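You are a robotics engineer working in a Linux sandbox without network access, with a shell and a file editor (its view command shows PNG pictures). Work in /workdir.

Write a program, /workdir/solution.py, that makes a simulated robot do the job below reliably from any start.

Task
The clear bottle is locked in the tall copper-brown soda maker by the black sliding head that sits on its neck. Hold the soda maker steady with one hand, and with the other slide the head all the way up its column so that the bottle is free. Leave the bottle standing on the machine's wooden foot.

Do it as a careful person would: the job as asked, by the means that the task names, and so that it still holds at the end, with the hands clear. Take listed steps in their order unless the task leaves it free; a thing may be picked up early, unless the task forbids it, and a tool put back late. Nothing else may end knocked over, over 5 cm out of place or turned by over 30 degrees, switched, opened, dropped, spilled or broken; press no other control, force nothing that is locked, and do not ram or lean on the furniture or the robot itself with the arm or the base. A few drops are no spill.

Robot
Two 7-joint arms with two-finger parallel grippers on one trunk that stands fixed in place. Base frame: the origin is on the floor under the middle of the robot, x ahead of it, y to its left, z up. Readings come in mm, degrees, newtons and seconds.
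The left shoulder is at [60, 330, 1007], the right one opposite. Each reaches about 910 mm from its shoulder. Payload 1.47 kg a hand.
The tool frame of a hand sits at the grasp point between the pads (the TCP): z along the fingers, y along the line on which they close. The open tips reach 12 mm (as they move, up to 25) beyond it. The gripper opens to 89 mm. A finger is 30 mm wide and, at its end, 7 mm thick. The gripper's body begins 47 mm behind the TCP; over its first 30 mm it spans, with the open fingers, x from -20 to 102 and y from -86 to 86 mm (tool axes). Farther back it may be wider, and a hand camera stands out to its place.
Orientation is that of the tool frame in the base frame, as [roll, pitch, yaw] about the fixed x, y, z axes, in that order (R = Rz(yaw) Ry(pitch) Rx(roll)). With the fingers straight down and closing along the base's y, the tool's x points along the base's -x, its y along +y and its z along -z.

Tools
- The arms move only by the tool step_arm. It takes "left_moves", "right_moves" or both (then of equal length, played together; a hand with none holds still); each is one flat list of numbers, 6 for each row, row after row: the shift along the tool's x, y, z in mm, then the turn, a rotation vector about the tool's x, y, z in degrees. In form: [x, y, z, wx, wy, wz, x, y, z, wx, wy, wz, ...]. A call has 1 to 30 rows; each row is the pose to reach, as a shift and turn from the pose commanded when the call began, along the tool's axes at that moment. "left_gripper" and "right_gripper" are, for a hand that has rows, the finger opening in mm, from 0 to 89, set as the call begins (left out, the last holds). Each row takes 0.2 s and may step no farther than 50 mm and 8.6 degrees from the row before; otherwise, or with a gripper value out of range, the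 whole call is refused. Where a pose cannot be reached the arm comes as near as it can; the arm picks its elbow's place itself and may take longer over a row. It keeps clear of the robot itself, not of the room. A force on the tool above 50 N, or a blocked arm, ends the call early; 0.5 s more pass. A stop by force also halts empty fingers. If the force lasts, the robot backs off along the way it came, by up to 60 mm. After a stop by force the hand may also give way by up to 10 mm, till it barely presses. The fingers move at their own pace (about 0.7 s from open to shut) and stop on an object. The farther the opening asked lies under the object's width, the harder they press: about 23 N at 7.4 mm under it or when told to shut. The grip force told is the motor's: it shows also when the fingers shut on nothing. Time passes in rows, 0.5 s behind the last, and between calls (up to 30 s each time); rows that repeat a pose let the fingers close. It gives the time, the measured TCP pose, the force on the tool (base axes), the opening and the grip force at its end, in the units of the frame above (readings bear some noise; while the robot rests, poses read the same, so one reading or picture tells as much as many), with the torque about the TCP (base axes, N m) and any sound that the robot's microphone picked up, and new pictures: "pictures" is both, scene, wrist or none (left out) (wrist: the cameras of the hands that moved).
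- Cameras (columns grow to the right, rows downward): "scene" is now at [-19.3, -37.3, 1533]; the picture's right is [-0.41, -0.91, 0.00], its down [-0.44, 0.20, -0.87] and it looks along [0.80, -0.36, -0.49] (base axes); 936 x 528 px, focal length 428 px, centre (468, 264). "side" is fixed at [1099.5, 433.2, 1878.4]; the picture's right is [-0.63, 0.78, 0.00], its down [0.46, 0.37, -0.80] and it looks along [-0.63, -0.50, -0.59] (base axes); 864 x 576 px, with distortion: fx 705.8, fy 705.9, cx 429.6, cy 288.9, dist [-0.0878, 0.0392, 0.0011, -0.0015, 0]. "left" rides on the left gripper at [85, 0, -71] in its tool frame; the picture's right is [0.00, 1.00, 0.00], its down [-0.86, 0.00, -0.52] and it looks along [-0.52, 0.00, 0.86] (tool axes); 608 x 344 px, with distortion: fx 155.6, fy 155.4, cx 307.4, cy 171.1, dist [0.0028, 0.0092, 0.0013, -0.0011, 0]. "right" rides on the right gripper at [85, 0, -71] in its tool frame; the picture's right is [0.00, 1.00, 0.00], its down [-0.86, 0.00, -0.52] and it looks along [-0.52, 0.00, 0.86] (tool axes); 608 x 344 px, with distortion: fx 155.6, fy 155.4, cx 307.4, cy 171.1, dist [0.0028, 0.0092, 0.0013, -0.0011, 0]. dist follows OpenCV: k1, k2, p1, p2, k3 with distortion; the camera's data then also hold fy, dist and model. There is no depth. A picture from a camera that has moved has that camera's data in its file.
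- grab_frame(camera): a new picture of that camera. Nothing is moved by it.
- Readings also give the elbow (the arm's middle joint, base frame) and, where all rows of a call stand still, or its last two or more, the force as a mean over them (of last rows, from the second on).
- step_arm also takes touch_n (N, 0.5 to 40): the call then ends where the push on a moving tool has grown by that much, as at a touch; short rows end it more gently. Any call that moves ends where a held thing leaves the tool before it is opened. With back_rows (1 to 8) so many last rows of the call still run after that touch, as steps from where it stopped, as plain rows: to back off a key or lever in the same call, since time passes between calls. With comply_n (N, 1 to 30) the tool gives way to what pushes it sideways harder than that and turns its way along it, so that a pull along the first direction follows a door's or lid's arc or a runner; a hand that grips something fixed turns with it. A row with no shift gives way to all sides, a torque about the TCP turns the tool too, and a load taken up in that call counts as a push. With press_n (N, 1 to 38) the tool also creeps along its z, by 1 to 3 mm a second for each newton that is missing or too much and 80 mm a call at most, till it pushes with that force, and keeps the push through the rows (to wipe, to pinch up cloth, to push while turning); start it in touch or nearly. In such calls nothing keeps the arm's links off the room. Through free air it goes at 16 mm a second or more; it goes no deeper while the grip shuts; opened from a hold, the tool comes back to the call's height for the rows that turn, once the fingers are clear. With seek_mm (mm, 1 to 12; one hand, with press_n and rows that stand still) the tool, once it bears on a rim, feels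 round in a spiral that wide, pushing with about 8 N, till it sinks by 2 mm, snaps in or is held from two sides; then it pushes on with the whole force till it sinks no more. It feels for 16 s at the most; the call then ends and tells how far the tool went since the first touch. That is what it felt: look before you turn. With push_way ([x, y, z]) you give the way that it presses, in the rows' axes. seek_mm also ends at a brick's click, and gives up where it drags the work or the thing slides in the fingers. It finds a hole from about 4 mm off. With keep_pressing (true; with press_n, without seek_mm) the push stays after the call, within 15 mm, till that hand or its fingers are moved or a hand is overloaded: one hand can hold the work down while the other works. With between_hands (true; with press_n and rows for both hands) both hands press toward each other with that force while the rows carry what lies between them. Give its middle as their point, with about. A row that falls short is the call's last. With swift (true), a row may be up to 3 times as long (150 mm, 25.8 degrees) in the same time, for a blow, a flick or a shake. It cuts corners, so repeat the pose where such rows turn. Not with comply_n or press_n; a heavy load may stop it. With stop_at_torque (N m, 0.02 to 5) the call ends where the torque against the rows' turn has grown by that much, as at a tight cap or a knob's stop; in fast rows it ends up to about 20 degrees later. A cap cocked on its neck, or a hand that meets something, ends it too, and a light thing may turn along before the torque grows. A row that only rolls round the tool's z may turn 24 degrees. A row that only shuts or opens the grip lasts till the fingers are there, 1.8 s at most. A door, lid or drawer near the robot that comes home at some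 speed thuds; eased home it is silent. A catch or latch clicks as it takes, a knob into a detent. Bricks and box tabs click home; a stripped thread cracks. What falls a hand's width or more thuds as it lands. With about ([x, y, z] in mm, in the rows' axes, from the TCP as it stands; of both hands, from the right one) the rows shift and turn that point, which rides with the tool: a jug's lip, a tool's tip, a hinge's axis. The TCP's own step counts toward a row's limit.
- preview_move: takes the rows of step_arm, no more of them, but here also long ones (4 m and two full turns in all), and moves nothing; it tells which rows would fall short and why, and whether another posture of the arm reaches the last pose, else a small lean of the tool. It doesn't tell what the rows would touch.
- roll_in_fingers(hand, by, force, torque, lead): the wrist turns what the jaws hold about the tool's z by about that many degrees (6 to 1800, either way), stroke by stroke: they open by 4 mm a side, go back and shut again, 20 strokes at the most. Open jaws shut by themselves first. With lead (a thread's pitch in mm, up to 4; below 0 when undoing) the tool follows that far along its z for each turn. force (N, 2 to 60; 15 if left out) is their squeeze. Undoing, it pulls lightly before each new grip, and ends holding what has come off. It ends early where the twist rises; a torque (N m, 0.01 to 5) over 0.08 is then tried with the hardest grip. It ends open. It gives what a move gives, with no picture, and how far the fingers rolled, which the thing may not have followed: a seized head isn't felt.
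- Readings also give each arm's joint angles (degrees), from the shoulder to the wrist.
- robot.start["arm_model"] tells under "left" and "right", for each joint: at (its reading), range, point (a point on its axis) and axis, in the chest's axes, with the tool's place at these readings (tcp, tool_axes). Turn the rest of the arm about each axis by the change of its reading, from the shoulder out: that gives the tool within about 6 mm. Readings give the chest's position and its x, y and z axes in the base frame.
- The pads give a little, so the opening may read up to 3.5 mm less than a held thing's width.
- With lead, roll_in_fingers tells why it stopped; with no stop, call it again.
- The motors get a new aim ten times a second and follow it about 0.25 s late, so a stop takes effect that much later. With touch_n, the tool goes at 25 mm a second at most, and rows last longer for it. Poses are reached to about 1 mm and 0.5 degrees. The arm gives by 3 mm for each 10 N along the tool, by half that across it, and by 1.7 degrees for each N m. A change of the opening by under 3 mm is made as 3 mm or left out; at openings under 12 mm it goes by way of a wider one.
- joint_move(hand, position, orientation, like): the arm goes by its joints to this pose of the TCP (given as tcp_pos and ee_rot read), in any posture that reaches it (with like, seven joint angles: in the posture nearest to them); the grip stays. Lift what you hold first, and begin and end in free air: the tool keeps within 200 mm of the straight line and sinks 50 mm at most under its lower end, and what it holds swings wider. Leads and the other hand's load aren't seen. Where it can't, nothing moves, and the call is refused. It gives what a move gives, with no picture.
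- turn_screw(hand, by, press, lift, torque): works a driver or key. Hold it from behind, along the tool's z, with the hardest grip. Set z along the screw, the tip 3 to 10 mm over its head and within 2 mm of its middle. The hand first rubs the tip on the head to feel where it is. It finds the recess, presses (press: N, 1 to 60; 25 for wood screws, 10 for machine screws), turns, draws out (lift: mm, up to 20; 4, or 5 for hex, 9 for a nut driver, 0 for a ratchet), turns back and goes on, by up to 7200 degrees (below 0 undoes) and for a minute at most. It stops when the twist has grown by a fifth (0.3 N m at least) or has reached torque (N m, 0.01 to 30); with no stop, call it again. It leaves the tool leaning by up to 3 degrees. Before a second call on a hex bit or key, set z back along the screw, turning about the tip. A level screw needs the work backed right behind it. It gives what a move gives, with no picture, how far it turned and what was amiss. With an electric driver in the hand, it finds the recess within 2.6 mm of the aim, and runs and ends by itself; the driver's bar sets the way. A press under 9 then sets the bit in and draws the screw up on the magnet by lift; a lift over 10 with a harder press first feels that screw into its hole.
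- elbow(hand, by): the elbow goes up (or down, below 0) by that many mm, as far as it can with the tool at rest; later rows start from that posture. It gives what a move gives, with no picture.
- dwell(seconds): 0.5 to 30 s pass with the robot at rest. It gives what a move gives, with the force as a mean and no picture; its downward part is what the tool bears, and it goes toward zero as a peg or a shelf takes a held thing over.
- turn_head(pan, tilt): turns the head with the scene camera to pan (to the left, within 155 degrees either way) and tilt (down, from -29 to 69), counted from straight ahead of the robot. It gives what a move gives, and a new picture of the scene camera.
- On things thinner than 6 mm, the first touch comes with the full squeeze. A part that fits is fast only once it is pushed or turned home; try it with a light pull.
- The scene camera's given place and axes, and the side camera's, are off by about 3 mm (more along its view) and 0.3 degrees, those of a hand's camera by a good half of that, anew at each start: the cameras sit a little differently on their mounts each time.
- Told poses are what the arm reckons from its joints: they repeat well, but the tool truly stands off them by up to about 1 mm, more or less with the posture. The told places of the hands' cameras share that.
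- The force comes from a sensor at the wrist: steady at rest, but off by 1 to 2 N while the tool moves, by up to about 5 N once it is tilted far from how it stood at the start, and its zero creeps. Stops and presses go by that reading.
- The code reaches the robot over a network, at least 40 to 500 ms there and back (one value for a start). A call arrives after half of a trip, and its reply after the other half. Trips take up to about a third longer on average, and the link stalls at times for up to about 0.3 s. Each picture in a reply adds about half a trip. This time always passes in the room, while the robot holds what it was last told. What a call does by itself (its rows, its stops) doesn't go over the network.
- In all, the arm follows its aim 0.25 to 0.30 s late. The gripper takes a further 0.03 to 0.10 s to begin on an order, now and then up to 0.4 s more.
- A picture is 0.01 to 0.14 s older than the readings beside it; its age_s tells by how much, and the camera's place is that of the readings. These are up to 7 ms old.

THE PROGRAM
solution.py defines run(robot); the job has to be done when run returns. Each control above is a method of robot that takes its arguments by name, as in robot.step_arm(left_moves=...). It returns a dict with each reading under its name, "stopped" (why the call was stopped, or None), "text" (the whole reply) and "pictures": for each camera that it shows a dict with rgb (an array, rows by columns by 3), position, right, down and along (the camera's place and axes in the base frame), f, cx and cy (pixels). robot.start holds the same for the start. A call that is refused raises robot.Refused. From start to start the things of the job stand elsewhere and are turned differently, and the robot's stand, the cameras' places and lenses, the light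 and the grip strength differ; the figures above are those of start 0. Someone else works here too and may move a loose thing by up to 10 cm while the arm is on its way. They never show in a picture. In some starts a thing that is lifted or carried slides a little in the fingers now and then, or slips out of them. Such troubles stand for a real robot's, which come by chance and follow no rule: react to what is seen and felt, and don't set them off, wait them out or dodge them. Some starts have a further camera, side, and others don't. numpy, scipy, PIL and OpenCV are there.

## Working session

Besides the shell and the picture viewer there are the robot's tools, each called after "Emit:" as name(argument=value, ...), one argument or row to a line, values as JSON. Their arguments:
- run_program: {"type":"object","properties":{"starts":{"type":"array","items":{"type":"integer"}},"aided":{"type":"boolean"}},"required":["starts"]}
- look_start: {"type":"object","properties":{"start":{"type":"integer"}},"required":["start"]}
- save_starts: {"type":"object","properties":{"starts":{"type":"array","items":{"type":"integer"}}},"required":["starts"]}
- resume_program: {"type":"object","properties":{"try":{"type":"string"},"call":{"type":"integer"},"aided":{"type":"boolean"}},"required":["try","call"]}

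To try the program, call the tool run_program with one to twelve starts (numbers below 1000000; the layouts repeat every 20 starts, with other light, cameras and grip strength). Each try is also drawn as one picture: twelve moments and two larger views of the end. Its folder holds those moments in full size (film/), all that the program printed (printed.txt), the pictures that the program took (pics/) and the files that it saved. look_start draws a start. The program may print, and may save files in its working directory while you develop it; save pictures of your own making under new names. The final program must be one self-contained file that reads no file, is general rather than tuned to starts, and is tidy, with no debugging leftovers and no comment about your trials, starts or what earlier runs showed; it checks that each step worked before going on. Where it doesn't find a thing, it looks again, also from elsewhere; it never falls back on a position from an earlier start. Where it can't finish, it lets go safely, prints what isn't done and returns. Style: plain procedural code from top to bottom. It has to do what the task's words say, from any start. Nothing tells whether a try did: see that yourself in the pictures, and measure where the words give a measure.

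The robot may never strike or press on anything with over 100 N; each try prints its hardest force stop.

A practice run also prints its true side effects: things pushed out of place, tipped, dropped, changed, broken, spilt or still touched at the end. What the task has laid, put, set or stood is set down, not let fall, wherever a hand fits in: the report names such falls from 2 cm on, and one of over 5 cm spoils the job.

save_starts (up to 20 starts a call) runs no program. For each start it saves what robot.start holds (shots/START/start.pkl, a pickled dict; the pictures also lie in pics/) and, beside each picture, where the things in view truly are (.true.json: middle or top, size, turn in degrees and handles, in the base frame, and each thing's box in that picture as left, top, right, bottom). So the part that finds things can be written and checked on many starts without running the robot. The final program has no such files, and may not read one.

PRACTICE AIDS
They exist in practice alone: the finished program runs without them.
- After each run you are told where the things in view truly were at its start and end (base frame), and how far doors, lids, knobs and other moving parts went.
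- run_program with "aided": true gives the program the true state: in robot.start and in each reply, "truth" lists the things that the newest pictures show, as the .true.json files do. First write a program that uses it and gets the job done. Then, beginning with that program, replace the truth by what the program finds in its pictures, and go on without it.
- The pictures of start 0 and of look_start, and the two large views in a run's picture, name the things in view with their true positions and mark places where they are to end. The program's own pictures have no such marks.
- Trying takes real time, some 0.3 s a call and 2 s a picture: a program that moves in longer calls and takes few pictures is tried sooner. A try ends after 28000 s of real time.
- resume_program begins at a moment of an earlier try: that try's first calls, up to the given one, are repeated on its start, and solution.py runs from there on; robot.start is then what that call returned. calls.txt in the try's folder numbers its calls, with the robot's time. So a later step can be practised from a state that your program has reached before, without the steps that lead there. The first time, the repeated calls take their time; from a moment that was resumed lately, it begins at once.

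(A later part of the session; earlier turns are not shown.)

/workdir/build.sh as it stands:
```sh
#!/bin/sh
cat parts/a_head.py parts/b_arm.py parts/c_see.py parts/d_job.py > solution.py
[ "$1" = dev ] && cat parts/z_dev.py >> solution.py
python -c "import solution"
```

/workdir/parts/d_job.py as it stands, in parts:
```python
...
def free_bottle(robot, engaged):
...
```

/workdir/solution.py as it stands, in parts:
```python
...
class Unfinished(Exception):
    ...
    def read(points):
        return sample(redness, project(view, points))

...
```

```bash
cd /workdir && python summ2.py runs/019_* | cut -c1-520; ./build.sh && tail -62 solution.py
```

```text
019_start60 calls 76 Fmax 23 tilt 1 shift 20 turn 10 searches 2 [] []
   min agree 0.45 right cost 3.8 slant 90 None 140.0 True dev 2  | close [ 1.6 1.3 2.8 -1.3 0. ] | left cost 4.1 slant 0 1 110.0 True dev 6 str 26 | close [ 3.5 0.8 -0.8 0.4 0. ] | slide rise 46.3 stop False pull 20.0 | left cost 3.1 slant 0 1 110.0 False dev 4 str 35 | left cost 4.8 slant -12 1 110.0 True dev 3 str 24 | close [ 1.6 2. -0.2 0. 0.6] | slide rise 152.0 stop True pull 22.8 |
   rise 44.0 [ 1.8 3.5 -0.8 -0.3 0.2] 0.48/292 0.49/289 bottle [0.44/25, 0.48/36] | rise 152.2 [-2.2 4. -0.2 -0.2 0.3] 0.49/295 0.50/268 bottle [0.47/37, 0.43/30] | rise 152.5 [ 2.2 3.6 -0.2 0.5 0.6] 0.48/304 0.49/273 0.53/58 bottle [0.44/37, 0.33/29, 0.11/15] |
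019_start71 calls 66 Fmax 19 tilt 0 shift 8 turn 4 searches 2 [] []
   min agree 0.38 left cost 3.0 slant -82 None 140.0 True dev 3  | close [1. 2.1 3.1 0.7 0. ] | right cost 2.4 slant 12 1 110.0 True dev 13 str 30 | close [-1.4 -2.9 -2.9 -0.6 0. ] | slide rise 50.5 stop False pull 12.2 | right cost 1.3 slant 12 1 110.0 True dev 5 str 29 | close [ 0.6 -3.8 -3.9 -1.2 0.9] | slide rise 152.0 stop True pull 18.9 |
   rise 51.3 [-0.5 3.2 -2.9 -0.5 0.6] 0.50/294 0.25/269 bottle [0.41/36, 0.12/36] | rise 153.7 [ 1.8 2.2 -3.9 -0.6 1.8] 0.51/299 0.29/241 bottle [0.39/35, 0.18/29] | rise 153.4 [ 1.2 2.4 -3.9 -0.7 1.5] 0.53/309 0.60/57 0.28/247 bottle [0.41/36, 0.17/13, 0.17/29] |
019_start77 calls 68 Fmax 19 tilt 1 shift 9 turn 6 searches 2 [] []
   min agree 0.42 right cost 8.6 slant 70 None 95.0 True dev 12  | close [-0.4 3. 2.4 0.6 0. ] | left cost 6.1 slant -36 -1 110.0 True dev 4 str 34 | close [12.4 0. -0.4 -1.7 0. ] | slide rise 53.5 stop False pull 16.1 | left cost 2.5 slant -24 -1 110.0 True dev 4 str 34 | close [ 8.9 1.4 -0.3 -0.4 -0.2] | slide rise 152.0 stop True pull 19.2 |
   rise 53.2 [12.8 0.5 -0.4 -0.7 -0.4] 0.51/200 0.35/285 bottle [0.23/18, 0.35/35] | rise 151.6 [11.8 0.2 -0.3 -1. -0.3] 0.37/120 0.39/240 bottle [0.00/0, 0.25/29] | rise 151.6 [ 0.2 2.2 -0.3 -0.9 -0.3] 0.28/120 0.42/245 0.64/54 bottle [0.00/0, 0.39/30, 0.18/12] |
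    while not at_stop and lag < MOST_LAG and late_lag < 8 and pull < MOST_PULL and rise < TRAVEL + 8:
        if reading["stopped"] or not holds(reading, lifter, TAB_WIDTHS) or not holds(reading, holder, COLUMN_WIDTHS):
            break
        step = np.clip(min(TRAVEL - 5 - rise, MOST_LAG - lag), 2.5, 7 if rise < first + 5 else 25)
        creeping = reading[holder + "_tcp_pos"][2] < COUNTER + HOLD_HEIGHT - 15
        lacking = np.clip(pull, LEAST_PRESS, LEAST_PRESS if creeping else MOST_PRESS) - press
        more = min(lacking, 8) if lacking > 2 else 0
        reading = nudge(robot, reading, {lifter: step * lift, holder: more * bear}, max(2, int(step / 5)))
        before, (rise, pull, press) = rise, state(reading)
        lag += step - (rise - before)
        late_lag = max(0, late_lag + step - (rise - before)) if before > TRAVEL - 6 else 0
        at_stop = late_lag > 3.2 and rise > TRAVEL - 1

    last_pull = pull
    for _ in range(20):
        if pull < 6:
            break
        reading = nudge(robot, reading, {lifter: -0.45 * pull * lift}, 3)
        _, pull, press = state(reading)
    nudge(robot, reading, {holder: -0.8 * press * bear}, 3)
    return min(rise, TRAVEL), at_stop, last_pull


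def free_bottle(robot, engaged):
    arms = {hand: arm_model(robot.start, hand) for hand in OTHER}
    place = find_machine(robot, arms)
    reading, place, _ = look(robot, arms, "right", place)

    holder, reading, place = grip_column(robot, arms, reading, place, engaged)
    lifter = OTHER[holder]
    pull = 0.0
    for _ in range(4):
        reading, place = pinch_tab(robot, arms, reading, lifter, place, max(WANTED_PULL, pull + 8), engaged)
        rise, at_stop, pull = slide_up(robot, reading, holder, lifter, place, engaged)
        let_go(robot, engaged, lifter)
        reading, views = take_views(robot, arms, [lifter])
        place = find_rise(views, fit(views, np.r_[place[:4], rise], (5, 5, 0, 0.04, 0)))
        if place[4] > TRAVEL - (6 if at_stop else 2):
            break
        if not holds(reading, holder, COLUMN_WIDTHS):
            raise Unfinished("the column has slipped from the hand, and the head is not all the way up")
    else:
        raise Unfinished(f"the head stands {TRAVEL - place[4]:.0f} mm short of the top")

    let_go(robot, engaged, holder)
    reading, views = take_views(robot, arms, OTHER)
    place = find_rise(views, fit(views, place, (5, 5, 0, 0.04, 0)))
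    if place[4] < TRAVEL - 6:
        raise Unfinished(f"the head has sunk by {TRAVEL - place[4]:.0f} mm")
    if match(views, place, parts=(FLASK,))[0] < BOTTLE_AGREES:
        raise Unfinished("the head is up, but the bottle is not seen standing on the foot")


def run(robot):
    engaged = {}    # the hands that are at the machine, each with its opening and distance for letting go
    try:
        free_bottle(robot, engaged)
        print("Done: the head is all the way up and the bottle stands free on the foot.")
    except (Unfinished, robot.Refused) as trouble:
        for hand in reversed(list(engaged)):
            let_go(robot, engaged, hand)
        print("Not done:", trouble)
```

```bash
cd /workdir && ./build.sh && wc -l solution.py && cat parts/d_job.py
```

```text
848 solution.py


def face(robot, place):
    """Turn the robot's head so that the whole machine is in the middle of its picture."""
    toward = place[:3] + COLUMN[3] / 2 * UP - robot.start["pictures"]["scene"]["position"]
    return robot.turn_head(pan=float(np.degrees(np.arctan2(toward[1], toward[0]))),
                           tilt=float(np.degrees(np.arctan2(-toward[2], np.hypot(*toward[:2])))))


def take_views(robot, arms, hands):
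    """A reading at rest, and the views of the scene camera and of these hands' cameras."""
    reading = robot.step_arm(pictures="both", **{hand + "_moves": [0.0] * 6 for hand in hands})
    return reading, [make_view(arms, reading, name) for name in ("scene", *hands)]


def look_around(robot, arms, rise):
    """Search for the machine with the head turned this way and that, and with the hands' cameras."""
    for pan, tilt in ((0, 28), (-30, 28), (30, 28), (-15, 38), (15, 20), (-60, 28), (60, 28)):
        robot.turn_head(pan=pan, tilt=tilt)
        views = take_views(robot, arms, OTHER)[1]
        place = search(views, rise)
        if convincing(views, place):
            face(robot, place)
            return place
    raise Unfinished("the soda maker is not to be seen")


def find_machine(robot, arms):
    """The machine's place at the outset, with the head turned to it."""
    views = [make_view(arms, robot.start, "scene")]
    place = search(views, 0.0)
    if convincing(views, place):
        face(robot, place)
        return place
    toward_counter = Rotation.from_euler("y", -30, degrees=True).as_matrix()
    for hand, outward in (("left", 80), ("right", -80)):    # clear the head's view, and lend it the hands' cameras
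        position, turn = tool_pose(robot.start, hand)
        move(robot, robot.start, hand, [(position + (0, outward, 60), toward_counter @ turn)], 25)
    return look_around(robot, arms, 0.0)


def look(robot, arms, hand, place):
    """A reading, the machine's place as the pictures show it now, and the views; it may have been moved."""
    reading, views = take_views(robot, arms, [hand])
    if match(views, place)[1] < ENOUGH:
        return reading, place, views
    found = fit(views, place, (7, 7, 3, 0.05, 0))
    if not convincing(views, found) or apart(found, place) > 25:
        found = search(views, place[4])
    if not convincing(views, found):
        found = look_around(robot, arms, place[4])
    return reading, found, views


def look_closely(robot, arms, hand, place):
    """A reading and the machine's place as this hand's own camera has it."""
    reading, place, views = look(robot, arms, hand, place)
    close = fit(views[1:], place, (3, 3, 2, 0.02, 0), BLURS[1:])
    return reading, close if convincing(views[1:], close) and apart(close, place) < 12 else place


def apart(place, other):
    """How far the column or the tab lies from where it does at the other place."""
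    ends = [(COLUMN[0], 0, 0), (TAB[1], 0, 0)]
    return np.linalg.norm(to_base(place, ends) - to_base(other, ends), axis=1).max()


# ---------------------------------------------------------------- moving the hands

def move(robot, reading, hand, poses, stride, **options):
    """Lead the tool through the poses in straight steps of at most `stride`; it ends where a call is stopped."""
    while poses:
        here, axes = last = tool_pose(reading, hand)
        steps = []
        for position, turn in poses:
            shift, spin = position - last[0], Rotation.from_matrix(last[1].T @ turn).as_rotvec()
            count = int(max(np.linalg.norm(shift) / stride, np.degrees(np.linalg.norm(spin)) / 6) + 0.999) or 1
            steps += [(last[0] + share * shift, last[1] @ Rotation.from_rotvec(share * spin).as_matrix())
                      for share in np.arange(1, count + 1) / count]
            last = position, turn
        rows = [np.r_[(position - here) @ axes, Rotation.from_matrix(axes.T @ turn).as_rotvec(degrees=True)]
                for position, turn in steps[:20]]
        reading = robot.step_arm(**{hand + "_moves": np.ravel(rows).tolist()}, **options)
        poses = [] if reading["stopped"] or distance_to(reading, hand, steps[:20][-1]) > 25 else steps[20:]
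    return reading


def distance_to(reading, hand, pose):
    return np.linalg.norm(tool_pose(reading, hand)[0] - pose[0])


def nudge(robot, reading, twists, count):
    """Shift and turn the hands' aims (base axes; mm and degrees) in so many rows, then rest to feel the forces."""
    shares = np.r_[np.arange(1, count + 1) / count, 1, 1]
    moves = {}
    for hand, twist in twists.items():
        in_tool = np.reshape(twist, (2, 3)) @ tool_pose(reading, hand)[1]
        moves[hand + "_moves"] = np.outer(shares, in_tool).ravel().tolist()
    return robot.step_arm(**moves)


def set_fingers(robot, hand, opening):
    return robot.step_arm(**{hand + "_moves": [0.0] * 6, hand + "_gripper": opening})


def engage(engaged, reading, hand, opening, retreat):
    """Note that the hand goes to the machine: how it is to let go, and what its sensor reads in free air."""
    engaged[hand] = {"opening": opening, "retreat": retreat, "tare": reading[hand + "_contact_force"][2]}


def let_go(robot, engaged, hand):
    """Open the fingers and take the hand straight back."""
    grip = engaged.pop(hand)
    reading = set_fingers(robot, hand, grip["opening"])
    position, turn = tool_pose(reading, hand)
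    move(robot, reading, hand, [(position - grip["retreat"] * turn[:, 2], turn)], 12)


def travel(robot, arms, reading, hand, plan, place, opening):
    """Follow the plan's way with a look at the machine after each leg; also tells whether the plan still holds."""
    poses, found = list(zip(*plan["way"])), place
    for first, last in ((1, 2 * WAY_STEPS // 3), (2 * WAY_STEPS // 3 + 1, WAY_STEPS)):
        reading = move(robot, reading, hand, poses[first:last + 1], 35, **{hand + "_gripper": opening})
        stopped = reading["stopped"]
        reading, found, _ = look(robot, arms, hand, found)
        meant, real = arm_balls(arms[hand], np.array([plan["course"][last], joints(reading, hand)]))[0]
        if stopped or np.linalg.norm(real - meant, axis=1).max() > 45 or apart(found, place) > 25:
            return reading, found, False
    return reading, found, still_serves(arms, reading, hand, plan, place, found)


def close_on(robot, arms, reading, hand, place, pose_at, near, widths):
    """From the standoff go in, with a last look from `near`, and shut; tells whether the fingers hold the thing."""
    reading = move(robot, reading, hand, [pose_at(place, near)], 15)
    reading, found = look_closely(robot, arms, hand, place)
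    if apart(found, place) > 15:
        return reading, found, False
    reading = move(robot, reading, hand, [pose_at(found, near - 8), pose_at(found, 0)], 4, touch_n=6)
    if distance_to(reading, hand, pose_at(found, 0)) > 5:
        return reading, found, False
    reading = set_fingers(robot, hand, 0)
    return reading, found, holds(reading, hand, widths)


def holds(reading, hand, widths):
    return widths[0] < reading[hand + "_gripper_width"] < widths[1]


# ---------------------------------------------------------------- the job

def grip_column(robot, arms, reading, place, engaged):
    """Take the column with whichever hand suits; gives that hand, a reading and the machine's place."""
    for _ in range(6):
        hand, plan = choose_hold(arms, reading, place)
        reading, place, arrived = travel(robot, arms, reading, hand, plan, place, OPEN)
        if not arrived:
            continue
        engage(engaged, reading, hand, OPEN, HOLD_RETREAT)
        reading, place, gripped = close_on(robot, arms, reading, hand, place, plan["pose_at"], 60, COLUMN_WIDTHS)
        if gripped:
            return hand, reading, place
        let_go(robot, engaged, hand)
        reading, place, _ = look(robot, arms, hand, place)
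    raise Unfinished("no hand got hold of the column")


def pinch_tab(robot, arms, reading, hand, place, pull, engaged):
    """Take the head's tab between the fingers, in a posture fit for this pull; gives a reading and the place."""
    for seed in range(6):
        plan = choose_way(arms, reading, hand, tab_options(place), place, seed, pull)
        if not plan:
            continue
        reading, place, arrived = travel(robot, arms, reading, hand, plan, place, TAB_OPENING)
        if not arrived:
            continue
        engage(engaged, reading, hand, TAB_RELEASE, plan["standoff"])
        reading, place, pinched = close_on(robot, arms, reading, hand, place, plan["pose_at"], 35, TAB_WIDTHS)
        if pinched:
            return reading, place
        let_go(robot, engaged, hand)
        reading, place, views = look(robot, arms, hand, place)
        place = find_rise(views, place)
    raise Unfinished("the other hand did not get hold of the head's tab")


def slide_up(robot, reading, holder, lifter, place, engaged):
    """Pull the head up while the holder bears down against the pull, then take the load off both hands.

    Gives the head's rise as the arm has it, whether the stop at the top was felt, and the last pull.
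    """
    ahead, aside, _ = machine_axes(place).T
    bear = np.r_[-0.75 * UP + 0.15 * ahead, 0.13 * aside]    # the holder's move for each newton downward
    lift = np.r_[UP, 0, 0, 0]

    def state(now):
        pull, press = (now[hand + "_contact_force"][2] - engaged[hand]["tare"] for hand in (lifter, holder))
        return now[lifter + "_tcp_pos"][2] - COUNTER - TAB_HEIGHT, max(0, -pull), max(0, press)

    reading = nudge(robot, reading, {holder: max(0, LEAST_PRESS - state(reading)[2]) * bear}, 5)
    first, pull, press = state(reading)
    rise, at_stop = first, False
    lag = late_lag = 0.0    # how far the hand has fallen behind its aim: in all, and near the top
    while not at_stop and lag < MOST_LAG and late_lag < 8 and pull < MOST_PULL and rise < TRAVEL + 8:
        if reading["stopped"] or not holds(reading, lifter, TAB_WIDTHS) or not holds(reading, holder, COLUMN_WIDTHS):
            break
        step = np.clip(min(TRAVEL - 5 - rise, MOST_LAG - lag), 2.5, 7 if rise < first + 5 else 25)
        creeping = reading[holder + "_tcp_pos"][2] < COUNTER + HOLD_HEIGHT - 15
        lacking = np.clip(pull, LEAST_PRESS, LEAST_PRESS if creeping else MOST_PRESS) - press
        more = min(lacking, 8) if lacking > 2 else 0
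        reading = nudge(robot, reading, {lifter: step * lift, holder: more * bear}, max(2, int(step / 5)))
        before, (rise, pull, press) = rise, state(reading)
        lag += step - (rise - before)
        late_lag = max(0, late_lag + step - (rise - before)) if before > TRAVEL - 6 else 0
        at_stop = late_lag > 3.2 and rise > TRAVEL - 1

    last_pull = pull
    for _ in range(20):
        if pull < 6:
            break
        reading = nudge(robot, reading, {lifter: -0.45 * pull * lift}, 3)
        _, pull, press = state(reading)
    nudge(robot, reading, {holder: -0.8 * press * bear}, 3)
    return min(rise, TRAVEL), at_stop, last_pull


def free_bottle(robot, engaged):
    arms = {hand: arm_model(robot.start, hand) for hand in OTHER}
    place = find_machine(robot, arms)
    reading, place, _ = look(robot, arms, "right", place)

    holder, reading, place = grip_column(robot, arms, reading, place, engaged)
    lifter = OTHER[holder]
    pull = 0.0
    for _ in range(4):
        reading, place = pinch_tab(robot, arms, reading, lifter, place, max(WANTED_PULL, pull + 8), engaged)
        rise, at_stop, pull = slide_up(robot, reading, holder, lifter, place, engaged)
        let_go(robot, engaged, lifter)
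        reading, views = take_views(robot, arms, [lifter])
        place = find_rise(views, fit(views, np.r_[place[:4], rise], (5, 5, 0, 0.04, 0)))
        if place[4] > TRAVEL - (6 if at_stop else 2):
            break
        if not holds(reading, holder, COLUMN_WIDTHS):
            raise Unfinished("the column has slipped from the hand, and the head is not all the way up")
    else:
        raise Unfinished(f"the head stands {TRAVEL - place[4]:.0f} mm short of the top")

    let_go(robot, engaged, holder)
    reading, views = take_views(robot, arms, OTHER)
    place = find_rise(views, fit(views, place, (5, 5, 0, 0.04, 0)))
    if place[4] < TRAVEL - 6:
        raise Unfinished(f"the head has sunk by {TRAVEL - place[4]:.0f} mm")
    if match(views, place, parts=(FLASK,))[0] < BOTTLE_AGREES:
        raise Unfinished("the head is up, but the bottle is not seen standing on the foot")


def run(robot):
    engaged = {}    # the hands that are at the machine, each with its opening and distance for letting go
    try:
        free_bottle(robot, engaged)
        print("Done: the head is all the way up and the bottle stands free on the foot.")
    except (Unfinished, robot.Refused) as trouble:
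        for hand in reversed(list(engaged)):
            let_go(robot, engaged, hand)
        print("Not done:", trouble)
```

```bash
cd /workdir && cat parts/a_head.py parts/b_arm.py
```

```text
"""Free the bottle in the soda maker: one hand grips the column, the other slides the head up by its tab.

Lengths are in mm. A place of the machine is (x, y, z, facing, rise): the middle of its foot's underside,
the direction from the column to the tab (radians), and how far the head stands above its locked height.
The holder is the hand at the column, the lifter the one at the tab.
"""
import functools
import itertools

import cv2
import numpy as np
from scipy.spatial.transform import Rotation

# The machine in its own axes: u forward, v to the side, w up from the counter.
FOOT = (-98.0, 100.0, 58.0, 0.0, 16.0, 3.0)      # boxes: u from, u to, half width, w from, w to, rounding
HEAD = (-25.0, 70.0, 21.0, 243.0, 272.0, 7.0)
TAB = (70.0, 90.0, 29.5, 253.5, 263.0, 0.0)
COLUMN = (-60.0, 33.0, 16.0, 465.0, 15.0)        # upright cylinders: u, radius, w from, w to, rounding on top
COLLAR = (45.0, 27.0, 223.0, 243.0, 0.0)
BUTTON = (25.0, 12.0, 272.0, 283.0, 0.0)
BOTTLE = (45.0, 40.0, 16.0, 142.0, 0.0)
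NECK = (20.0, 200.0)                             # radius and height where the bottle's shoulder ends
TAB_HEIGHT = (TAB[3] + TAB[4]) / 2
TRAVEL = 152.0

# The kitchen, as far as the arms have to keep off it.
COUNTER = 910.0
KEEP_OUT = (((480, -2000, 0), (2000, 2000, COUNTER + 110)),        # the counter and low things on it
            ((715, -2000, 0), (2000, 2000, COUNTER + 185)),        # appliances toward the wall
            ((560, -2000, 0), (2000, -520, COUNTER + 185)),        # bottles near the corner
            ((750, -2000, 1470), (2000, 2000, 3000)),              # wall cupboards
            ((850, 300, 0), (2000, 2000, 3000)),                   # the tap
            ((1060, -2000, 0), (2000, 2000, 3000)),                # the wall
            ((-2000, -2000, 0), (2000, -850, COUNTER + 350)),      # the side counter
            ((-2000, -2000, 0), (-400, 2000, 3000)),               # what stands behind the robot
            ((-200, -500, 0), (200, 500, 760)),                    # the robot's own table, mast and head
            ((-110, -40, 0), (-10, 40, 1500)),
            ((-150, -120, 1460), (30, 120, 1650)))

# The grips.
HOLD_HEIGHT = 208.0                 # beside the bottle's neck, under the head
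HOLD_TILT = np.radians(12.0)
HOLD_SHORT = (9.0, 6.0)             # how far the grasp point stays before the column's axis, at a low and a high slant
HOLD_STANDOFFS = ((140.0, 0.0), (95.0, 1.0))    # how far out the straight way in begins, and the price of that
TAB_STANDOFFS = ((110.0, 0.0), (75.0, 1.0))
HOLD_RETREAT = 130.0                # how far the holder draws back when it lets go
OPEN, TAB_OPENING, TAB_RELEASE = 89.0, 28.0, 60.0    # finger openings
COLUMN_WIDTHS = (58.0, 75.0)        # what the opening reads with the column, or the tab, between the fingers
TAB_WIDTHS = (6.0, 14.0)
TIP = 25.0                          # nearly shut fingers reach this far beyond the grasp point
TIP_GAP = 4.0                       # left between the finger tips and the head's face
MOST_LAG = 26.0                     # how far the pulling hand may fall behind its aim
WAY_STEPS = 26                      # poses on the way to a standoff

# Forces, in newtons.
LEAST_PRESS, MOST_PRESS = 13.0, 21.0            # of the holder, downward
WANTED_PULL, MOST_PULL = 31.0, 42.0             # what the lifter's posture should allow, and where it gives up
FOREARM_WEIGHT = 55.0                           # with the wrist and the hand
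JOINT_TORQUES = np.array([49.0, 30.6, 32.0])    # N m, of the second, third and fourth joint

# Seeing.
STAND, SLIDER, FLASK = 0, 1, 2      # the parts of the outline: foot and column, sliding head, bottle
BLURS = (2.2, 1.2, 0.7)             # pixels, from coarse to fine
FINGERS_BEGIN = 0.15                # a hand's fingers fill its picture from so many focal lengths below the middle
ENOUGH = 80                         # points of the outline that have to be in sight
AGREES = 0.36                       # the least mean agreement of the outline with pictures that show the machine
BOTTLE_AGREES = 0.15                # the same for the clear bottle alone

OTHER = {"left": "right", "right": "left"}
UP = np.array([0.0, 0.0, 1.0])


class Unfinished(Exception):
    """The job cannot go on; the text says what is missing."""


def unit(v):
    return v / np.linalg.norm(v, axis=-1, keepdims=True)


def level(angle):
    return np.array([np.cos(angle), np.sin(angle), 0.0])


def machine_axes(place):
    return np.column_stack([level(place[3]), level(place[3] + np.pi / 2), UP])


def to_base(place, points):
    return np.asarray(points, float) @ machine_axes(place).T + place[:3]


def to_machine(place, points):
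    return (np.asarray(points, float) - place[:3]) @ machine_axes(place)


def tool_pose(reading, hand):
    turn = Rotation.from_euler("xyz", reading[hand + "_ee_rot"], degrees=True).as_matrix()
    return np.array(reading[hand + "_tcp_pos"], float), turn


def joints(reading, hand):
    return np.radians(reading[hand + "_joint angles"])


# ---------------------------------------------------------------- the arms' kinematics

def arm_model(start, hand):
    """The arm's joints in the base frame, with angles in radians."""
    model = start["arm_model"][hand]
    origin, axes = np.array(start["chest position"]), np.array(start["chest axes"])
    return {"at": np.radians(model["at"]), "range": np.radians(model["range"]),
            "point": np.array(model["point"]) @ axes + origin, "axis": unit(np.array(model["axis"]) @ axes),
            "tcp": np.array(model["tcp"]) @ axes + origin,
            "tool": Rotation.from_matrix((np.array(model["tool_axes"]) @ axes).T).as_matrix()}


def forward(arm, q):
    """For postures q (n x 7): the tool's place and axes, and each joint's point and axis."""
    turn, shift, points, axes = np.tile(np.eye(3), (len(q), 1, 1)), np.zeros((len(q), 3)), [], []
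    for i in range(7):
        points.append(turn @ arm["point"][i] + shift)
        axes.append(turn @ arm["axis"][i])
        cross = np.cross(np.eye(3), arm["axis"][i])
        angle = (q[:, i] - arm["at"][i])[:, None, None]
        turn = turn @ (np.eye(3) + np.sin(angle) * cross + (1 - np.cos(angle)) * (cross @ cross))
        shift = points[-1] - turn @ arm["point"][i]
    return turn @ arm["tcp"] + shift, turn @ arm["tool"], np.stack(points, 1), np.stack(axes, 1)


def inverse(arm, position, turn, q, steps):
    """Bring the postures q to the tool poses by the least motion, as the arm does; also tells each one's miss."""
    low, high = arm["range"][:, 0] + 0.05, arm["range"][:, 1] - 0.05
    for left in range(steps, -1, -1):
        tcp, tool, points, axes = forward(arm, q)
        spin = Rotation.from_matrix(turn @ tool.transpose(0, 2, 1)).as_rotvec()
        error = np.hstack([position - tcp, 200 * spin])
        if not left:
            return q, np.linalg.norm(error, axis=1)
        slope = np.concatenate([np.cross(axes, tcp[:, None] - points), 200 * axes], axis=2)
        step = (slope @ np.linalg.solve(slope.transpose(0, 2, 1) @ slope + 60 * np.eye(6), error[..., None]))[..., 0]
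        q = np.clip(q + step / np.maximum(1, np.abs(step).max(1, keepdims=True) / 0.5), low, high)


def arm_balls(arm, q):
    """Balls that enclose the arm and its hand: centres (n x m x 3) and radii (m)."""
    tcp, tool, point, axis = forward(arm, q)
    mirror = np.sign((arm["point"][3] - arm["point"][4]) @ arm["axis"][4])
    up_arm, fork = mirror * axis[:, 4], mirror * axis[:, 5]
    balls = [(point[:, 1] + share * (point[:, 2] - point[:, 1]), 65) for share in (0.3, 0.6, 0.9)]
    balls += [(point[:, 3] + aside * axis[:, 3], 70) for aside in (-55, 55)]
    balls += [(point[:, 4] + back * up_arm, 55) for back in (130, 190, 250, 310)]
    balls += [(point[:, 4] + back * up_arm + 48 * fork, 44) for back in (0, 50, 100)]
    balls += [(point[:, 4], 46)]
    hand = [(0, 0, -250, 42), (0, 0, -200, 40), (0, 0, -155, 39), (0, 18, -115, 34), (0, -18, -115, 34),
            (0, 27, -70, 28), (0, -27, -70, 28), (0, 70, -62, 15), (0, -70, -62, 15), (88, 0, -80, 24),
            (0, 48, -25, 16), (0, -48, -25, 16), (0, 48, 5, 16), (0, -48, 5, 16)]
    balls += [(tcp + tool @ np.array(ball[:3], float), ball[3]) for ball in hand]
    return np.stack([ball[0] for ball in balls], 1), np.array([ball[1] for ball in balls], float)


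def strength(arm, q):
    """How hard the arm can pull upward in the postures q, beyond bearing its own weight."""
    tcp, tool, point, axis = forward(arm, q)
    middle = 0.125 * point[:, 3] + 0.525 * point[:, 4] + 0.35 * (tcp - 130 * tool[..., 2])
    own, load = (np.cross(axis[:, 1:4], at[:, None] - point[:, 1:4])[..., 2] / 1000
                 for at in (middle, tcp + 15 * tool[..., 2]))
    return ((JOINT_TORQUES - FOREARM_WEIGHT * own * np.sign(load)) / (np.abs(load) + 0.001)).min(1)


def box_distance(points, low, high):
    """The distance of points from a box; below zero inside it."""
    out = np.maximum(np.asarray(low) - points, points - np.asarray(high))
    return np.linalg.norm(np.maximum(out, 0), axis=-1) + np.minimum(out.max(-1), 0)


def room_gap(balls):
    centres, radii = balls
    return np.min([(box_distance(centres, low, high) - radii).min(-1) for low, high in KEEP_OUT], axis=0)


def machine_gap(balls, place):
    centres, radii = balls
    return (box_distance(to_machine(place, centres), (-95, -40, 0), (90, 40, COLUMN[3])) - radii).min(-1)


def ball_gap(balls, others):
    """For each posture's balls, their distance from the other balls (the same for all, or a set for each)."""
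    (centres, radii), (other_centres, other_radii) = balls, others
    square = ((centres ** 2).sum(-1)[..., None] + (other_centres ** 2).sum(-1)[:, None]
              - 2 * centres @ other_centres.transpose(0, 2, 1))
    return (np.sqrt(np.maximum(square, 0)) - radii[:, None] - other_radii).min((1, 2))


def own_gap(balls):
    """The distance of the hand from its own upper arm."""
    centres, radii = balls
    return ball_gap((centres[:, 13:], radii[13:]), (centres[:, :5], radii[:5]))


# ---------------------------------------------------------------- choosing the grips

def hold_pose(place, back, slant):
    """The hand `back` short of the column, coming from `slant` off the machine's front, camera on top."""
    z = -np.cos(HOLD_TILT) * level(place[3] + slant) - np.sin(HOLD_TILT) * UP
    x = unit(UP - z * z[2])
    short = np.interp(abs(slant), np.radians((70, 85)), HOLD_SHORT)
    return to_base(place, (COLUMN[0], 0, HOLD_HEIGHT)) - (short + back) * z, np.column_stack([x, np.cross(z, x), z])


def tab_pose(place, back, slant, roll):
    """The hand `back` short of the tab, one finger over it and one under it, camera to the side given by `roll`."""
    z = -level(place[3] + slant)
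    y = roll * UP
    tips = (HEAD[1] + TIP_GAP + 15 * abs(np.sin(slant)), 0, TAB_HEIGHT + place[4])
    return to_base(place, tips) - (TIP + back) * z, np.column_stack([np.cross(y, z), y, z])


def lack(value, wanted):
    """A cost that is zero from the wanted value on, and one where the value is zero."""
    return np.maximum(0, 1 - value / wanted) ** 2


def hold_options(place, hand):
    """The ways of taking the column, each with its price and the tool's poses from the standoff on."""
    options = []
    for degrees, price in ((70, 2.0), (75, 0.9), (82, 0.3), (90, 0.0), (100, 0.0), (112, 0.1), (125, 0.2)):
        for standoff, extra in HOLD_STANDOFFS:
            pose_at = functools.partial(hold_pose, slant=np.radians(degrees if hand == "right" else -degrees))
            options.append({"price": price + extra, "pose_at": pose_at, "standoff": standoff,
                            "poses": [pose_at(place, back) for back in np.linspace(standoff, 0, 4)]})
    return options


def tab_options(place):
    """The ways of taking the tab, each with its price and the tool's poses in, up and out again."""
    options = []
    for degrees, roll, (standoff, extra) in itertools.product(range(-36, 37, 12), (1, -1), TAB_STANDOFFS):
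        pose_at = functools.partial(tab_pose, slant=np.radians(degrees), roll=roll)
        stages = [(place[4], standoff), (place[4], standoff / 2),
                  *((rise, 0) for rise in np.linspace(place[4], TRAVEL + 10, 4)), (TRAVEL, standoff)]
        options.append({"price": (degrees / 20) ** 2 + extra, "pose_at": pose_at, "standoff": standoff,
                        "poses": [pose_at(np.r_[place[:4], rise], back) for rise, back in stages]})
    return options


def follow(arm, q, positions, turns, steps):
    """The postures that the arm takes from q on while its tool is led through the poses, and the worst miss."""
    course, worst = [q], np.zeros(len(q))
    for k in range(1, positions.shape[1]):
        q, miss = inverse(arm, positions[:, k], turns[:, k], q, steps)
        course.append(q)
        worst = np.maximum(worst, miss)
    return np.stack(course, 1), worst


def measure(arm, course, others, place):
    """For each posture of each course: its gaps, its reach to spare, its joints' margin and its elbow's height."""
    q = course.reshape(-1, 7)
    balls, points = arm_balls(arm, q), forward(arm, q)[2]
    full = np.linalg.norm(np.diff(arm["point"][[1, 3, 4]], axis=0), axis=1).sum()
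    values = {"room": room_gap(balls), "machine": machine_gap(balls, place), "other": ball_gap(balls, others),
              "own": own_gap(balls), "spare": full - np.linalg.norm(points[:, 4] - points[:, 1], axis=-1),
              "margin": np.minimum(q - arm["range"][:, 0], arm["range"][:, 1] - q).min(1),
              "elbow": points[:, 3, 2] - (points[:, 1, 2] + points[:, 4, 2]) / 2}
    return {name: value.reshape(course.shape[:2]) for name, value in values.items()}


def work_cost(arm, q, positions, turns, others, place, pull):
    """How badly the postures q at the first pose serve for the work through the poses; and their courses."""
    course, miss = follow(arm, q, positions, turns, 5)
    least = {name: value.min(1) for name, value in measure(arm, course, others, place).items()}
    cost = (3 * lack(least["room"], 25) + 5 * lack(least["other"], 60) + 3 * lack(least["own"], 50)
            + 6 * lack(least["spare"], 50) + 6 * lack(least["margin"], 0.5) + lack(least["elbow"], 120))
    if pull:
        cost += 70 * lack(strength(arm, course[:, 2:-1].reshape(-1, 7)).reshape(len(q), -1).min(1), pull)
    return np.where((miss < 1.5) & (least["room"] > -8) & (least["other"] > 0), cost, np.inf), course


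def way_cost(arm, course, others, place):
    """How badly the courses serve as ways: long, cramped, or nearer to things than at their ends."""
    values = measure(arm, course, others, place)
    ramp = 6 * np.arange(course.shape[1]) - 6
    short = np.zeros(len(course))
    for name, wanted, weight in (("room", 45, 1), ("machine", 110, 0.5), ("other", 70, 1), ("own", 50, 1)):
        gap = values[name]
        needed = np.minimum(wanted, np.minimum(gap[:, :1] + ramp, gap[:, -1:] + ramp[::-1]))
        short = np.maximum(short, weight * (needed - gap).max(1))
    strides = np.abs(np.diff(course, axis=1)).max(2)
    cost = ((short / 12) ** 2 + 3 * lack(values["margin"][:, 3:].min(1), 0.3) + 2 * lack(values["spare"].min(1), 40)
            + 0.2 * strides.sum(1) + 2 * (strides ** 2).sum(1))
    return np.where(short < 25, cost, np.inf)


def choose_way(arms, reading, hand, options, place, seed, pull=0.0, later=()):
    """The best of the options that the hand can carry out, with a clear way to its first pose; or None.

    At its work the arm also leaves room for the postures that the other arm is to take `later`.
    Ways are drawn as bent curves in joint space. Only their tool poses can be commanded, and the arm picks
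    its elbow's place itself, so each is judged by the postures that the arm would really take along it.
    """
    arm, now, rng = arms[hand], joints(reading, hand), np.random.default_rng(seed)
    centres, radii = arm_balls(arms[OTHER[hand]], np.array([joints(reading, OTHER[hand]), *later]))
    others, all_others = (centres[:1], radii), (centres.reshape(1, -1, 3), np.tile(radii, len(centres)))
    positions, turns = (np.array([[pose[i] for pose in option["poses"]] for option in options]) for i in (0, 1))
    prices = np.array([option["price"] for option in options])

    which = np.arange(1200) % len(options)
    seeds = now + (rng.uniform(*arm["range"].T, (len(which), 7)) - now) * rng.random((len(which), 1))
    goals, miss = inverse(arm, positions[which, 0], turns[which, 0], seeds, 30)
    cost = work_cost(arm, goals, positions[which], turns[which], all_others, place, pull)[0] + prices[which]
    odds = (miss < 1) * np.exp(-cost / 3 - 0.05 * ((goals - now) ** 2).sum(1))
    if not odds.any():
        return None
    drawn = rng.choice(len(goals), 600, p=odds / odds.sum())
    goals, which = goals[drawn, None], which[drawn]
    bends = rng.normal(size=(len(drawn), 2, 7)) * np.linspace(0, 0.9, len(drawn))[:, None, None]

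    share = np.linspace(0, 1, WAY_STEPS + 1)[:, None]
    shapes = np.hstack([np.sin(np.pi * share), np.sin(2 * np.pi * share) / 4])
    best = None
    for _ in range(3):
        curves = now + share * (goals - now) + shapes @ bends
        tcp, tool = forward(arm, curves.reshape(-1, 7))[:2]
        tcp, tool = tcp.reshape(len(curves), -1, 3), tool.reshape(len(curves), -1, 3, 3)
        course, miss = follow(arm, curves[:, 0], tcp, tool, 2)
        cost, work = work_cost(arm, course[:, -1], positions[which], turns[which], all_others, place, pull)
        cost += way_cost(arm, course, others, place) + prices[which] + np.where(miss < 8, miss / 4, np.inf)
        order = np.argsort(cost)
        if cost[order[0]] < (best["cost"] if best else np.inf):
            i = order[0]
            best = {**options[which[i]], "pull": pull, "cost": cost[i], "way": (tcp[i], tool[i]),
                    "course": course[i], "work": work[i]}
        drawn = order[np.arange(250) % 16]
        goals, which, bends = goals[drawn], which[drawn], bends[drawn] + 0.2 * rng.normal(size=(len(drawn), 2, 7))
    return best


def still_serves(arms, reading, hand, plan, place, found):
    """Whether the work planned for `place` can be done from the arm's real posture, with the machine where found."""
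    positions, turns = (np.array([pose[i] for pose in plan["poses"]]) for i in (0, 1))
    positions, turns = to_base(found, to_machine(place, positions)), machine_axes(found) @ machine_axes(place).T @ turns
    q = inverse(arms[hand], positions[:1], turns[:1], joints(reading, hand)[None], 5)[0]
    others = arm_balls(arms[OTHER[hand]], joints(reading, OTHER[hand])[None])
    return work_cost(arms[hand], q, positions[None], turns[None], others, found, plan["pull"])[0][0] < plan["cost"] + 3


def choose_hold(arms, reading, place):
    """The hand that takes the column and its plan, such that the other hand is left a good way to the tab."""
    best = (np.inf, None, None)
    for hand, lifter in OTHER.items():
        lift = None
        for seed in range(4):
            hold = choose_way(arms, reading, hand, hold_options(place, hand), place, seed,
                              later=lift["work"] if lift else ())
            if hold and hold["cost"] > best[0]:
                break
            holding = {**reading, hand + "_joint angles": np.degrees(hold["work"][-1])} if hold else None
            lift = choose_way(arms, holding, lifter, tab_options(place), place, seed, WANTED_PULL) if hold else None
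            if lift and hold["cost"] + lift["cost"] < best[0]:
                best = (hold["cost"] + lift["cost"], hand, hold)
            if lift and lift["cost"] < 3.5:
                break
    if not best[1]:
        raise Unfinished("the hands cannot reach both the column and the tab")
    return best[1:]
```

```bash
cd /workdir && cat parts/c_see.py
```

```text
# ---------------------------------------------------------------- seeing the machine

def project(camera, points):
    """Columns and rows of points in a picture; what is not in front of the lens lands far outside."""
    seen = (points - camera["position"]) @ np.column_stack([camera["right"], camera["down"], camera["along"]])
    depth = np.maximum(seen[..., 2], 0.3 * np.linalg.norm(seen, axis=-1))
    x, y = seen[..., 0] / depth, seen[..., 1] / depth
    k1, k2, p1, p2, k3 = camera.get("dist", np.zeros(5))
    square = x * x + y * y
    gain = 1 + square * (k1 + square * (k2 + square * k3))
    x, y = x * gain + 2 * p1 * x * y + p2 * (square + 2 * x * x), y * gain + p1 * (square + 2 * y * y) + 2 * p2 * x * y
    pixels = np.stack([camera["cx"] + camera["f"] * x, camera["cy"] + camera.get("fy", camera["f"]) * y], -1) - 0.5
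    return np.where((seen[..., 2] < depth)[..., None], -1e4, pixels)


def sample(image, pixels):
    """The picture's values at pixels (n x m x 2); zero outside it."""
    return cv2.remap(image, pixels.astype(np.float32), None, cv2.INTER_LINEAR)


def edge_map(colour, blur):
    """For each pixel, the edge's strength and the doubled angle of its normal, as a vector."""
    smooth = cv2.GaussianBlur(colour, (0, 0), blur)
    down, right = (slope * (blur + 1) for slope in np.gradient(smooth, axis=(0, 1)))
    doubled = np.stack([(right ** 2 - down ** 2).sum(2), (2 * right * down).sum(2)], 2)
    energy = (right ** 2 + down ** 2).sum(2, keepdims=True)
    return (doubled / (energy + 0.003) * (energy / (energy + 0.15)) ** 0.5).astype(np.float32)


def make_view(arms, reading, name):
    """A picture with its camera, its colour and edge maps, and the parts of the robot that may hide things."""
    view = dict(reading["pictures"][name])
    red, green, blue = np.log(view["rgb"].astype(np.float32) + 14).transpose(2, 0, 1)
    view["colour"] = np.stack([(red + green + blue) / 3, 3 * (red - green), green - blue], 2)
    view["edges"] = {blur: edge_map(view["colour"], blur) for blur in BLURS}
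    balls = [arm_balls(arms[hand], joints(reading, hand)[None]) for hand in OTHER]
    centres, radii = np.vstack([ball[0][0] for ball in balls]), np.concatenate([ball[1] for ball in balls])
    beyond = np.linalg.norm(centres - view["position"], axis=1) > radii + 10
    view["robot"] = centres[beyond], radii[beyond]
    rows, columns = view["rgb"].shape[:2]
    view["limit"] = (columns - 4, view["cy"] + FINGERS_BEGIN * view["f"] if name in OTHER else rows - 4)
    return view


def in_sight(view, points):
    """Which points lie in the picture and are not behind the robot."""
    pixels = project(view, points)
    inside = ((pixels > 3) & (pixels < view["limit"])).all(-1)
    centres, radii = view["robot"][0] - view["position"], view["robot"][1]
    rays = points - view["position"]
    along = np.clip(unit(rays) @ centres.T, 0, np.linalg.norm(rays, axis=-1, keepdims=True))
    miss = (centres ** 2).sum(1) + along ** 2 - 2 * along * (unit(rays) @ centres.T)
    return inside & (miss > radii ** 2).all(-1)


def machine_depth(points, rise):
    """How deep points (machine axes) lie inside the machine; below zero outside it."""
    depths = []
    for (u0, u1, v, w0, w1, rounding), lift in ((FOOT, 0), (HEAD, rise), (TAB, rise)):
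        low, high = np.array([u0, -v, w0 + lift]) + rounding, np.array([u1, v, w1 + lift]) - rounding
        depths.append(rounding - box_distance(points, low, high))
    for (u, radius, w0, w1, rounding), lift in ((COLUMN, 0), (COLLAR, rise), (BUTTON, rise), (BOTTLE, 0)):
        section = np.stack([np.hypot(points[..., 0] - u, points[..., 1]), points[..., 2] - lift], -1)
        depth = rounding - box_distance(section, (-radius, w0 - rounding), (radius - rounding, w1 - rounding))
        depths.append(np.minimum(depth, section[..., 1] - w0))
    return np.max(depths, axis=0)


def machine_rods():
    """The machine's edges as rods: rows of point, direction, radius, and the number of the part."""
    rods = []

    def rod(start, end, radii, spacing, part):
        start, end = np.array(start, float), np.array(end, float)
        count = max(1, round(np.linalg.norm(end - start) / spacing))
        for share in (np.arange(count) + 0.5) / count:
            rods.append([*(start + share * (end - start)), *unit(end - start), np.interp(share, (0, 1), radii), part])

    def ring(u, radius, w, thickness, spacing, part):
        for angle in np.linspace(0, 2 * np.pi, round(2 * np.pi * (radius + thickness) / spacing), endpoint=False):
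            rods.append([*(radius * level(angle) + (u, 0, w)), *level(angle + np.pi / 2), thickness, part])

    for (u0, u1, v, w0, w1, r), spacing, part in ((FOOT, 12, STAND), (HEAD, 5, SLIDER), (TAB, 5, SLIDER)):
        corners = [(u, side, w) for u in (u0 + r, u1 - r) for side in (r - v, v - r) for w in (w0 + r, w1 - r)]
        for i, bit in ((i, bit) for i in range(8) for bit in (1, 2, 4) if not i & bit):
            rod(corners[i], corners[i + bit], (r, r), spacing, part)
    for (u, radius, w0, w1, r), spacing, part in ((COLUMN, 9, STAND), (COLLAR, 6, SLIDER), (BUTTON, 4, SLIDER)):
        rod((u, 0, w0), (u, 0, w1 - r), (radius, radius), spacing, part)
        ring(u, radius, w0, 0, spacing, part)
        ring(u, radius - r, w1 - r, r, spacing * 0.7, part)
    u, radius, w0, w1, _ = BOTTLE
    rod((u, 0, w0), (u, 0, w1), (radius, radius), 8, FLASK)
    rod((u, 0, w1), (u, 0, NECK[1]), (radius, NECK[0]), 8, FLASK)
    return np.array(rods)


def outline(view, place):
    """The machine's visible edges: points (machine axes), doubled normals in the picture, weights, parts."""
    rods = np.repeat(machine_rods(), 2, axis=0)
    rods[1::2, 6] *= -1
    rods = rods[(rods[:, 6] != 0) | (np.arange(len(rods)) % 2 == 0)]
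    direction, radius, part = rods[:, 3:6], rods[:, 6:7], rods[:, 7]
    middle = rods[:, :3] + np.outer(part == SLIDER, UP * place[4])
    eye = to_machine(place, view["position"])
    aside = np.cross(direction, eye - middle)
    distance = np.linalg.norm(aside, axis=1, keepdims=True) + 1e-6
    sine = np.clip(radius / distance, -1, 1)
    points = middle + radius * (np.sqrt(1 - sine ** 2) * aside + sine * np.cross(aside, direction)) / distance
    rays = points[:, None] + unit(eye - points)[:, None] * np.r_[0, np.geomspace(2, 220, 22)][:, None]
    shown = (machine_depth(rays, place[4]).max(1) < 0.6) & in_sight(view, to_base(place, points))
    points, direction, part = points[shown], direction[shown], part[shown]
    tangent = project(view, to_base(place, points + direction)) - project(view, to_base(place, points))
    angle = 2 * np.arctan2(tangent[:, 0], -tangent[:, 1])
    weight = np.linalg.norm(np.cross(direction, unit(eye - points)), axis=1)
    return points, np.stack([np.cos(angle), np.sin(angle)], 1), weight, part


def agreement(view, edges, place, places, blur):
    """For each of the places near `place`, how well each point of the outline lies on an edge of the picture."""
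    points, normals, weight, part = edges
    if not len(points):
        return np.zeros((len(places), 0))
    cos, sin = np.cos(places[:, 3:4]), np.sin(places[:, 3:4])
    u, v, w = points.T
    moved = np.stack([u * cos - v * sin, u * sin + v * cos, w + (places[:, 4:5] - place[4]) * (part == SLIDER)], -1)
    return (sample(view["edges"][blur], project(view, moved + places[:, None, :3])) * normals).sum(-1) * weight


def match(views, place, blur=BLURS[1], parts=(STAND, SLIDER, FLASK)):
    """The mean agreement of these parts' outline with the pictures, and how much of that outline is in sight."""
    total = seen = 0.0
    for view in views:
        edges = outline(view, place)
        chosen = np.isin(edges[3], parts)
        total += agreement(view, edges, place, place[None], blur)[0, chosen].sum()
        seen += edges[2][chosen].sum()
    return total / (seen + 10), seen


def fit(views, place, spread, blurs=BLURS):
    """The place near the given one at which the outline agrees best with the pictures."""
    rng, spread = np.random.default_rng(0), np.array(spread, float)
    for blur in blurs:
        anchor, outlines = place, [outline(view, place) for view in views]
        shape = np.diag(spread)
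        for _ in range(7):
            steps = rng.normal(size=(160, len(shape))) @ shape
            places = place + steps
            score = sum(agreement(view, edges, anchor, places, blur).sum(1) for view, edges in zip(views, outlines))
            best = steps[np.argsort(0.3 * (places[:, 2] - COUNTER) ** 2 - score)[:16]]
            place, shape = place + best.mean(0), (best - 0.5 * best.mean(0)) / 3.6
        spread = spread / 2.5
    return place


def find_columns(view, count=4):
    """Spots on the counter at which the picture shows an upright red-brown post as wide as the column."""
    grid = np.meshgrid(np.arange(450, 1060, 12.0), np.arange(-700, 600, 5.0), [COUNTER])
    spots = np.stack(grid, -1).reshape(-1, 1, 3)
    heights = np.linspace(COLUMN[2] + 40, COLUMN[3] - 20, 16)
    axis = spots + heights[:, None] * UP
    across = COLUMN[1] * unit(np.cross(UP, spots - view["position"]))
    redness = cv2.GaussianBlur(view["colour"][..., 1], (0, 0), 1.2)

    def read(points):
        return sample(redness, project(view, points))

    inner = np.max([read(axis + share * across) for share in (-0.6, 0, 0.6)], axis=0)
    steps = [np.maximum(read(axis + 0.7 * side * across), inner - 0.3) - read(axis + 1.3 * side * across)
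             for side in (-1, 1)]
    contrast = np.clip(np.min(steps, axis=0), -0.2, 0.5) * in_sight(view, axis)
    top = np.clip(read(axis[:, -1:]) - read(axis[:, -1:] + 36 * UP), -0.2, 0.5)[:, 0]
    score = contrast @ np.where(heights > BUTTON[3], 1.0, 0.4) + 1.5 * top * in_sight(view, axis[:, -1])
    spots, found = spots[:, 0], []
    for _ in range(count):
        found.append(spots[np.argmax(score)])
        score[np.linalg.norm(spots - found[-1], axis=1) < 45] = -np.inf
    return found


def evidence(views, place, blur=BLURS[1], parts=(STAND, SLIDER, FLASK)):
    """How much more of the outline agrees with the pictures than would by chance."""
    mean, seen = match(views, place, blur, parts)
    return (mean - 0.2) * seen


def search(views, rise):
    """The machine's place in the pictures, without a guess."""
    places = []
    for view in views:
        guesses = []
        for column in find_columns(view):
            toward = unit((column - view["position"]) * (1, 1, 0))
            shifts = np.array([[*(deep * toward + wide * np.cross(UP, toward)), 0, 0]
                               for deep in np.arange(-36, 37, 9) for wide in (-4, 0, 4)])
            for facing in np.radians(np.arange(0, 360, 12)):
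                place = np.r_[column - COLUMN[0] * level(facing), facing, rise]
                edges = outline(view, place)
                score = agreement(view, edges, place, place + shifts, BLURS[0]).sum(1) - 0.1 * edges[2].sum()
                guesses.append((score.max(), place + shifts[np.argmax(score)]))
        guesses.sort(key=lambda guess: -guess[0])
        places += [fit(views, place, (8, 8, 3, 0.12, 0)) for _, place in guesses[:6]]
    return max(places, key=lambda place: evidence(views, place))


def find_rise(views, place):
    """The same place, with the head as high as the pictures show it."""
    places = [np.r_[place[:4], rise] for rise in np.arange(0, TRAVEL + 5, 4)]
    place = max(places, key=lambda place: evidence(views, place, BLURS[0], (SLIDER,)))
    return fit(views, place, (2, 2, 0, 0.02, 4))


def convincing(views, place):
    """Whether enough of the machine is in sight and agrees with the pictures."""
    mean, seen = match(views, place)
    return seen > ENOUGH and mean > AGREES
```

```bash
cd /workdir && python - <<'E'
p='parts/d_job.py'
s=open(p).read()
s=s.replace('''def free_bottle(robot, engaged):
''','''def free_bottle(robot, engaged):
    """Hold the column, slide the head to the top, let go, and check the outcome in the pictures."""
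''')
s=s.replace("engaged = {}    # the hands that are at the machine, each with its opening and distance for letting go","engaged = {}    # the hands that are at the machine, as noted by engage")
open(p,'w').write(s)
E
./build.sh && python -c "import ast;ast.parse(open('solution.py').read())" && awk 'length>120' solution.py | wc -l && tail -15 solution.py && cp solution.py solution_final_a.py
```

```text
0
    if place[4] < TRAVEL - 6:
        raise Unfinished(f"the head has sunk by {TRAVEL - place[4]:.0f} mm")
    if match(views, place, parts=(FLASK,))[0] < BOTTLE_AGREES:
        raise Unfinished("the head is up, but the bottle is not seen standing on the foot")


def run(robot):
    engaged = {}    # the hands that are at the machine, as noted by engage
    try:
        free_bottle(robot, engaged)
        print("Done: the head is all the way up and the bottle stands free on the foot.")
    except (Unfinished, robot.Refused) as trouble:
        for hand in reversed(list(engaged)):
            let_go(robot, engaged, hand)
        print("Not done:", trouble)
```

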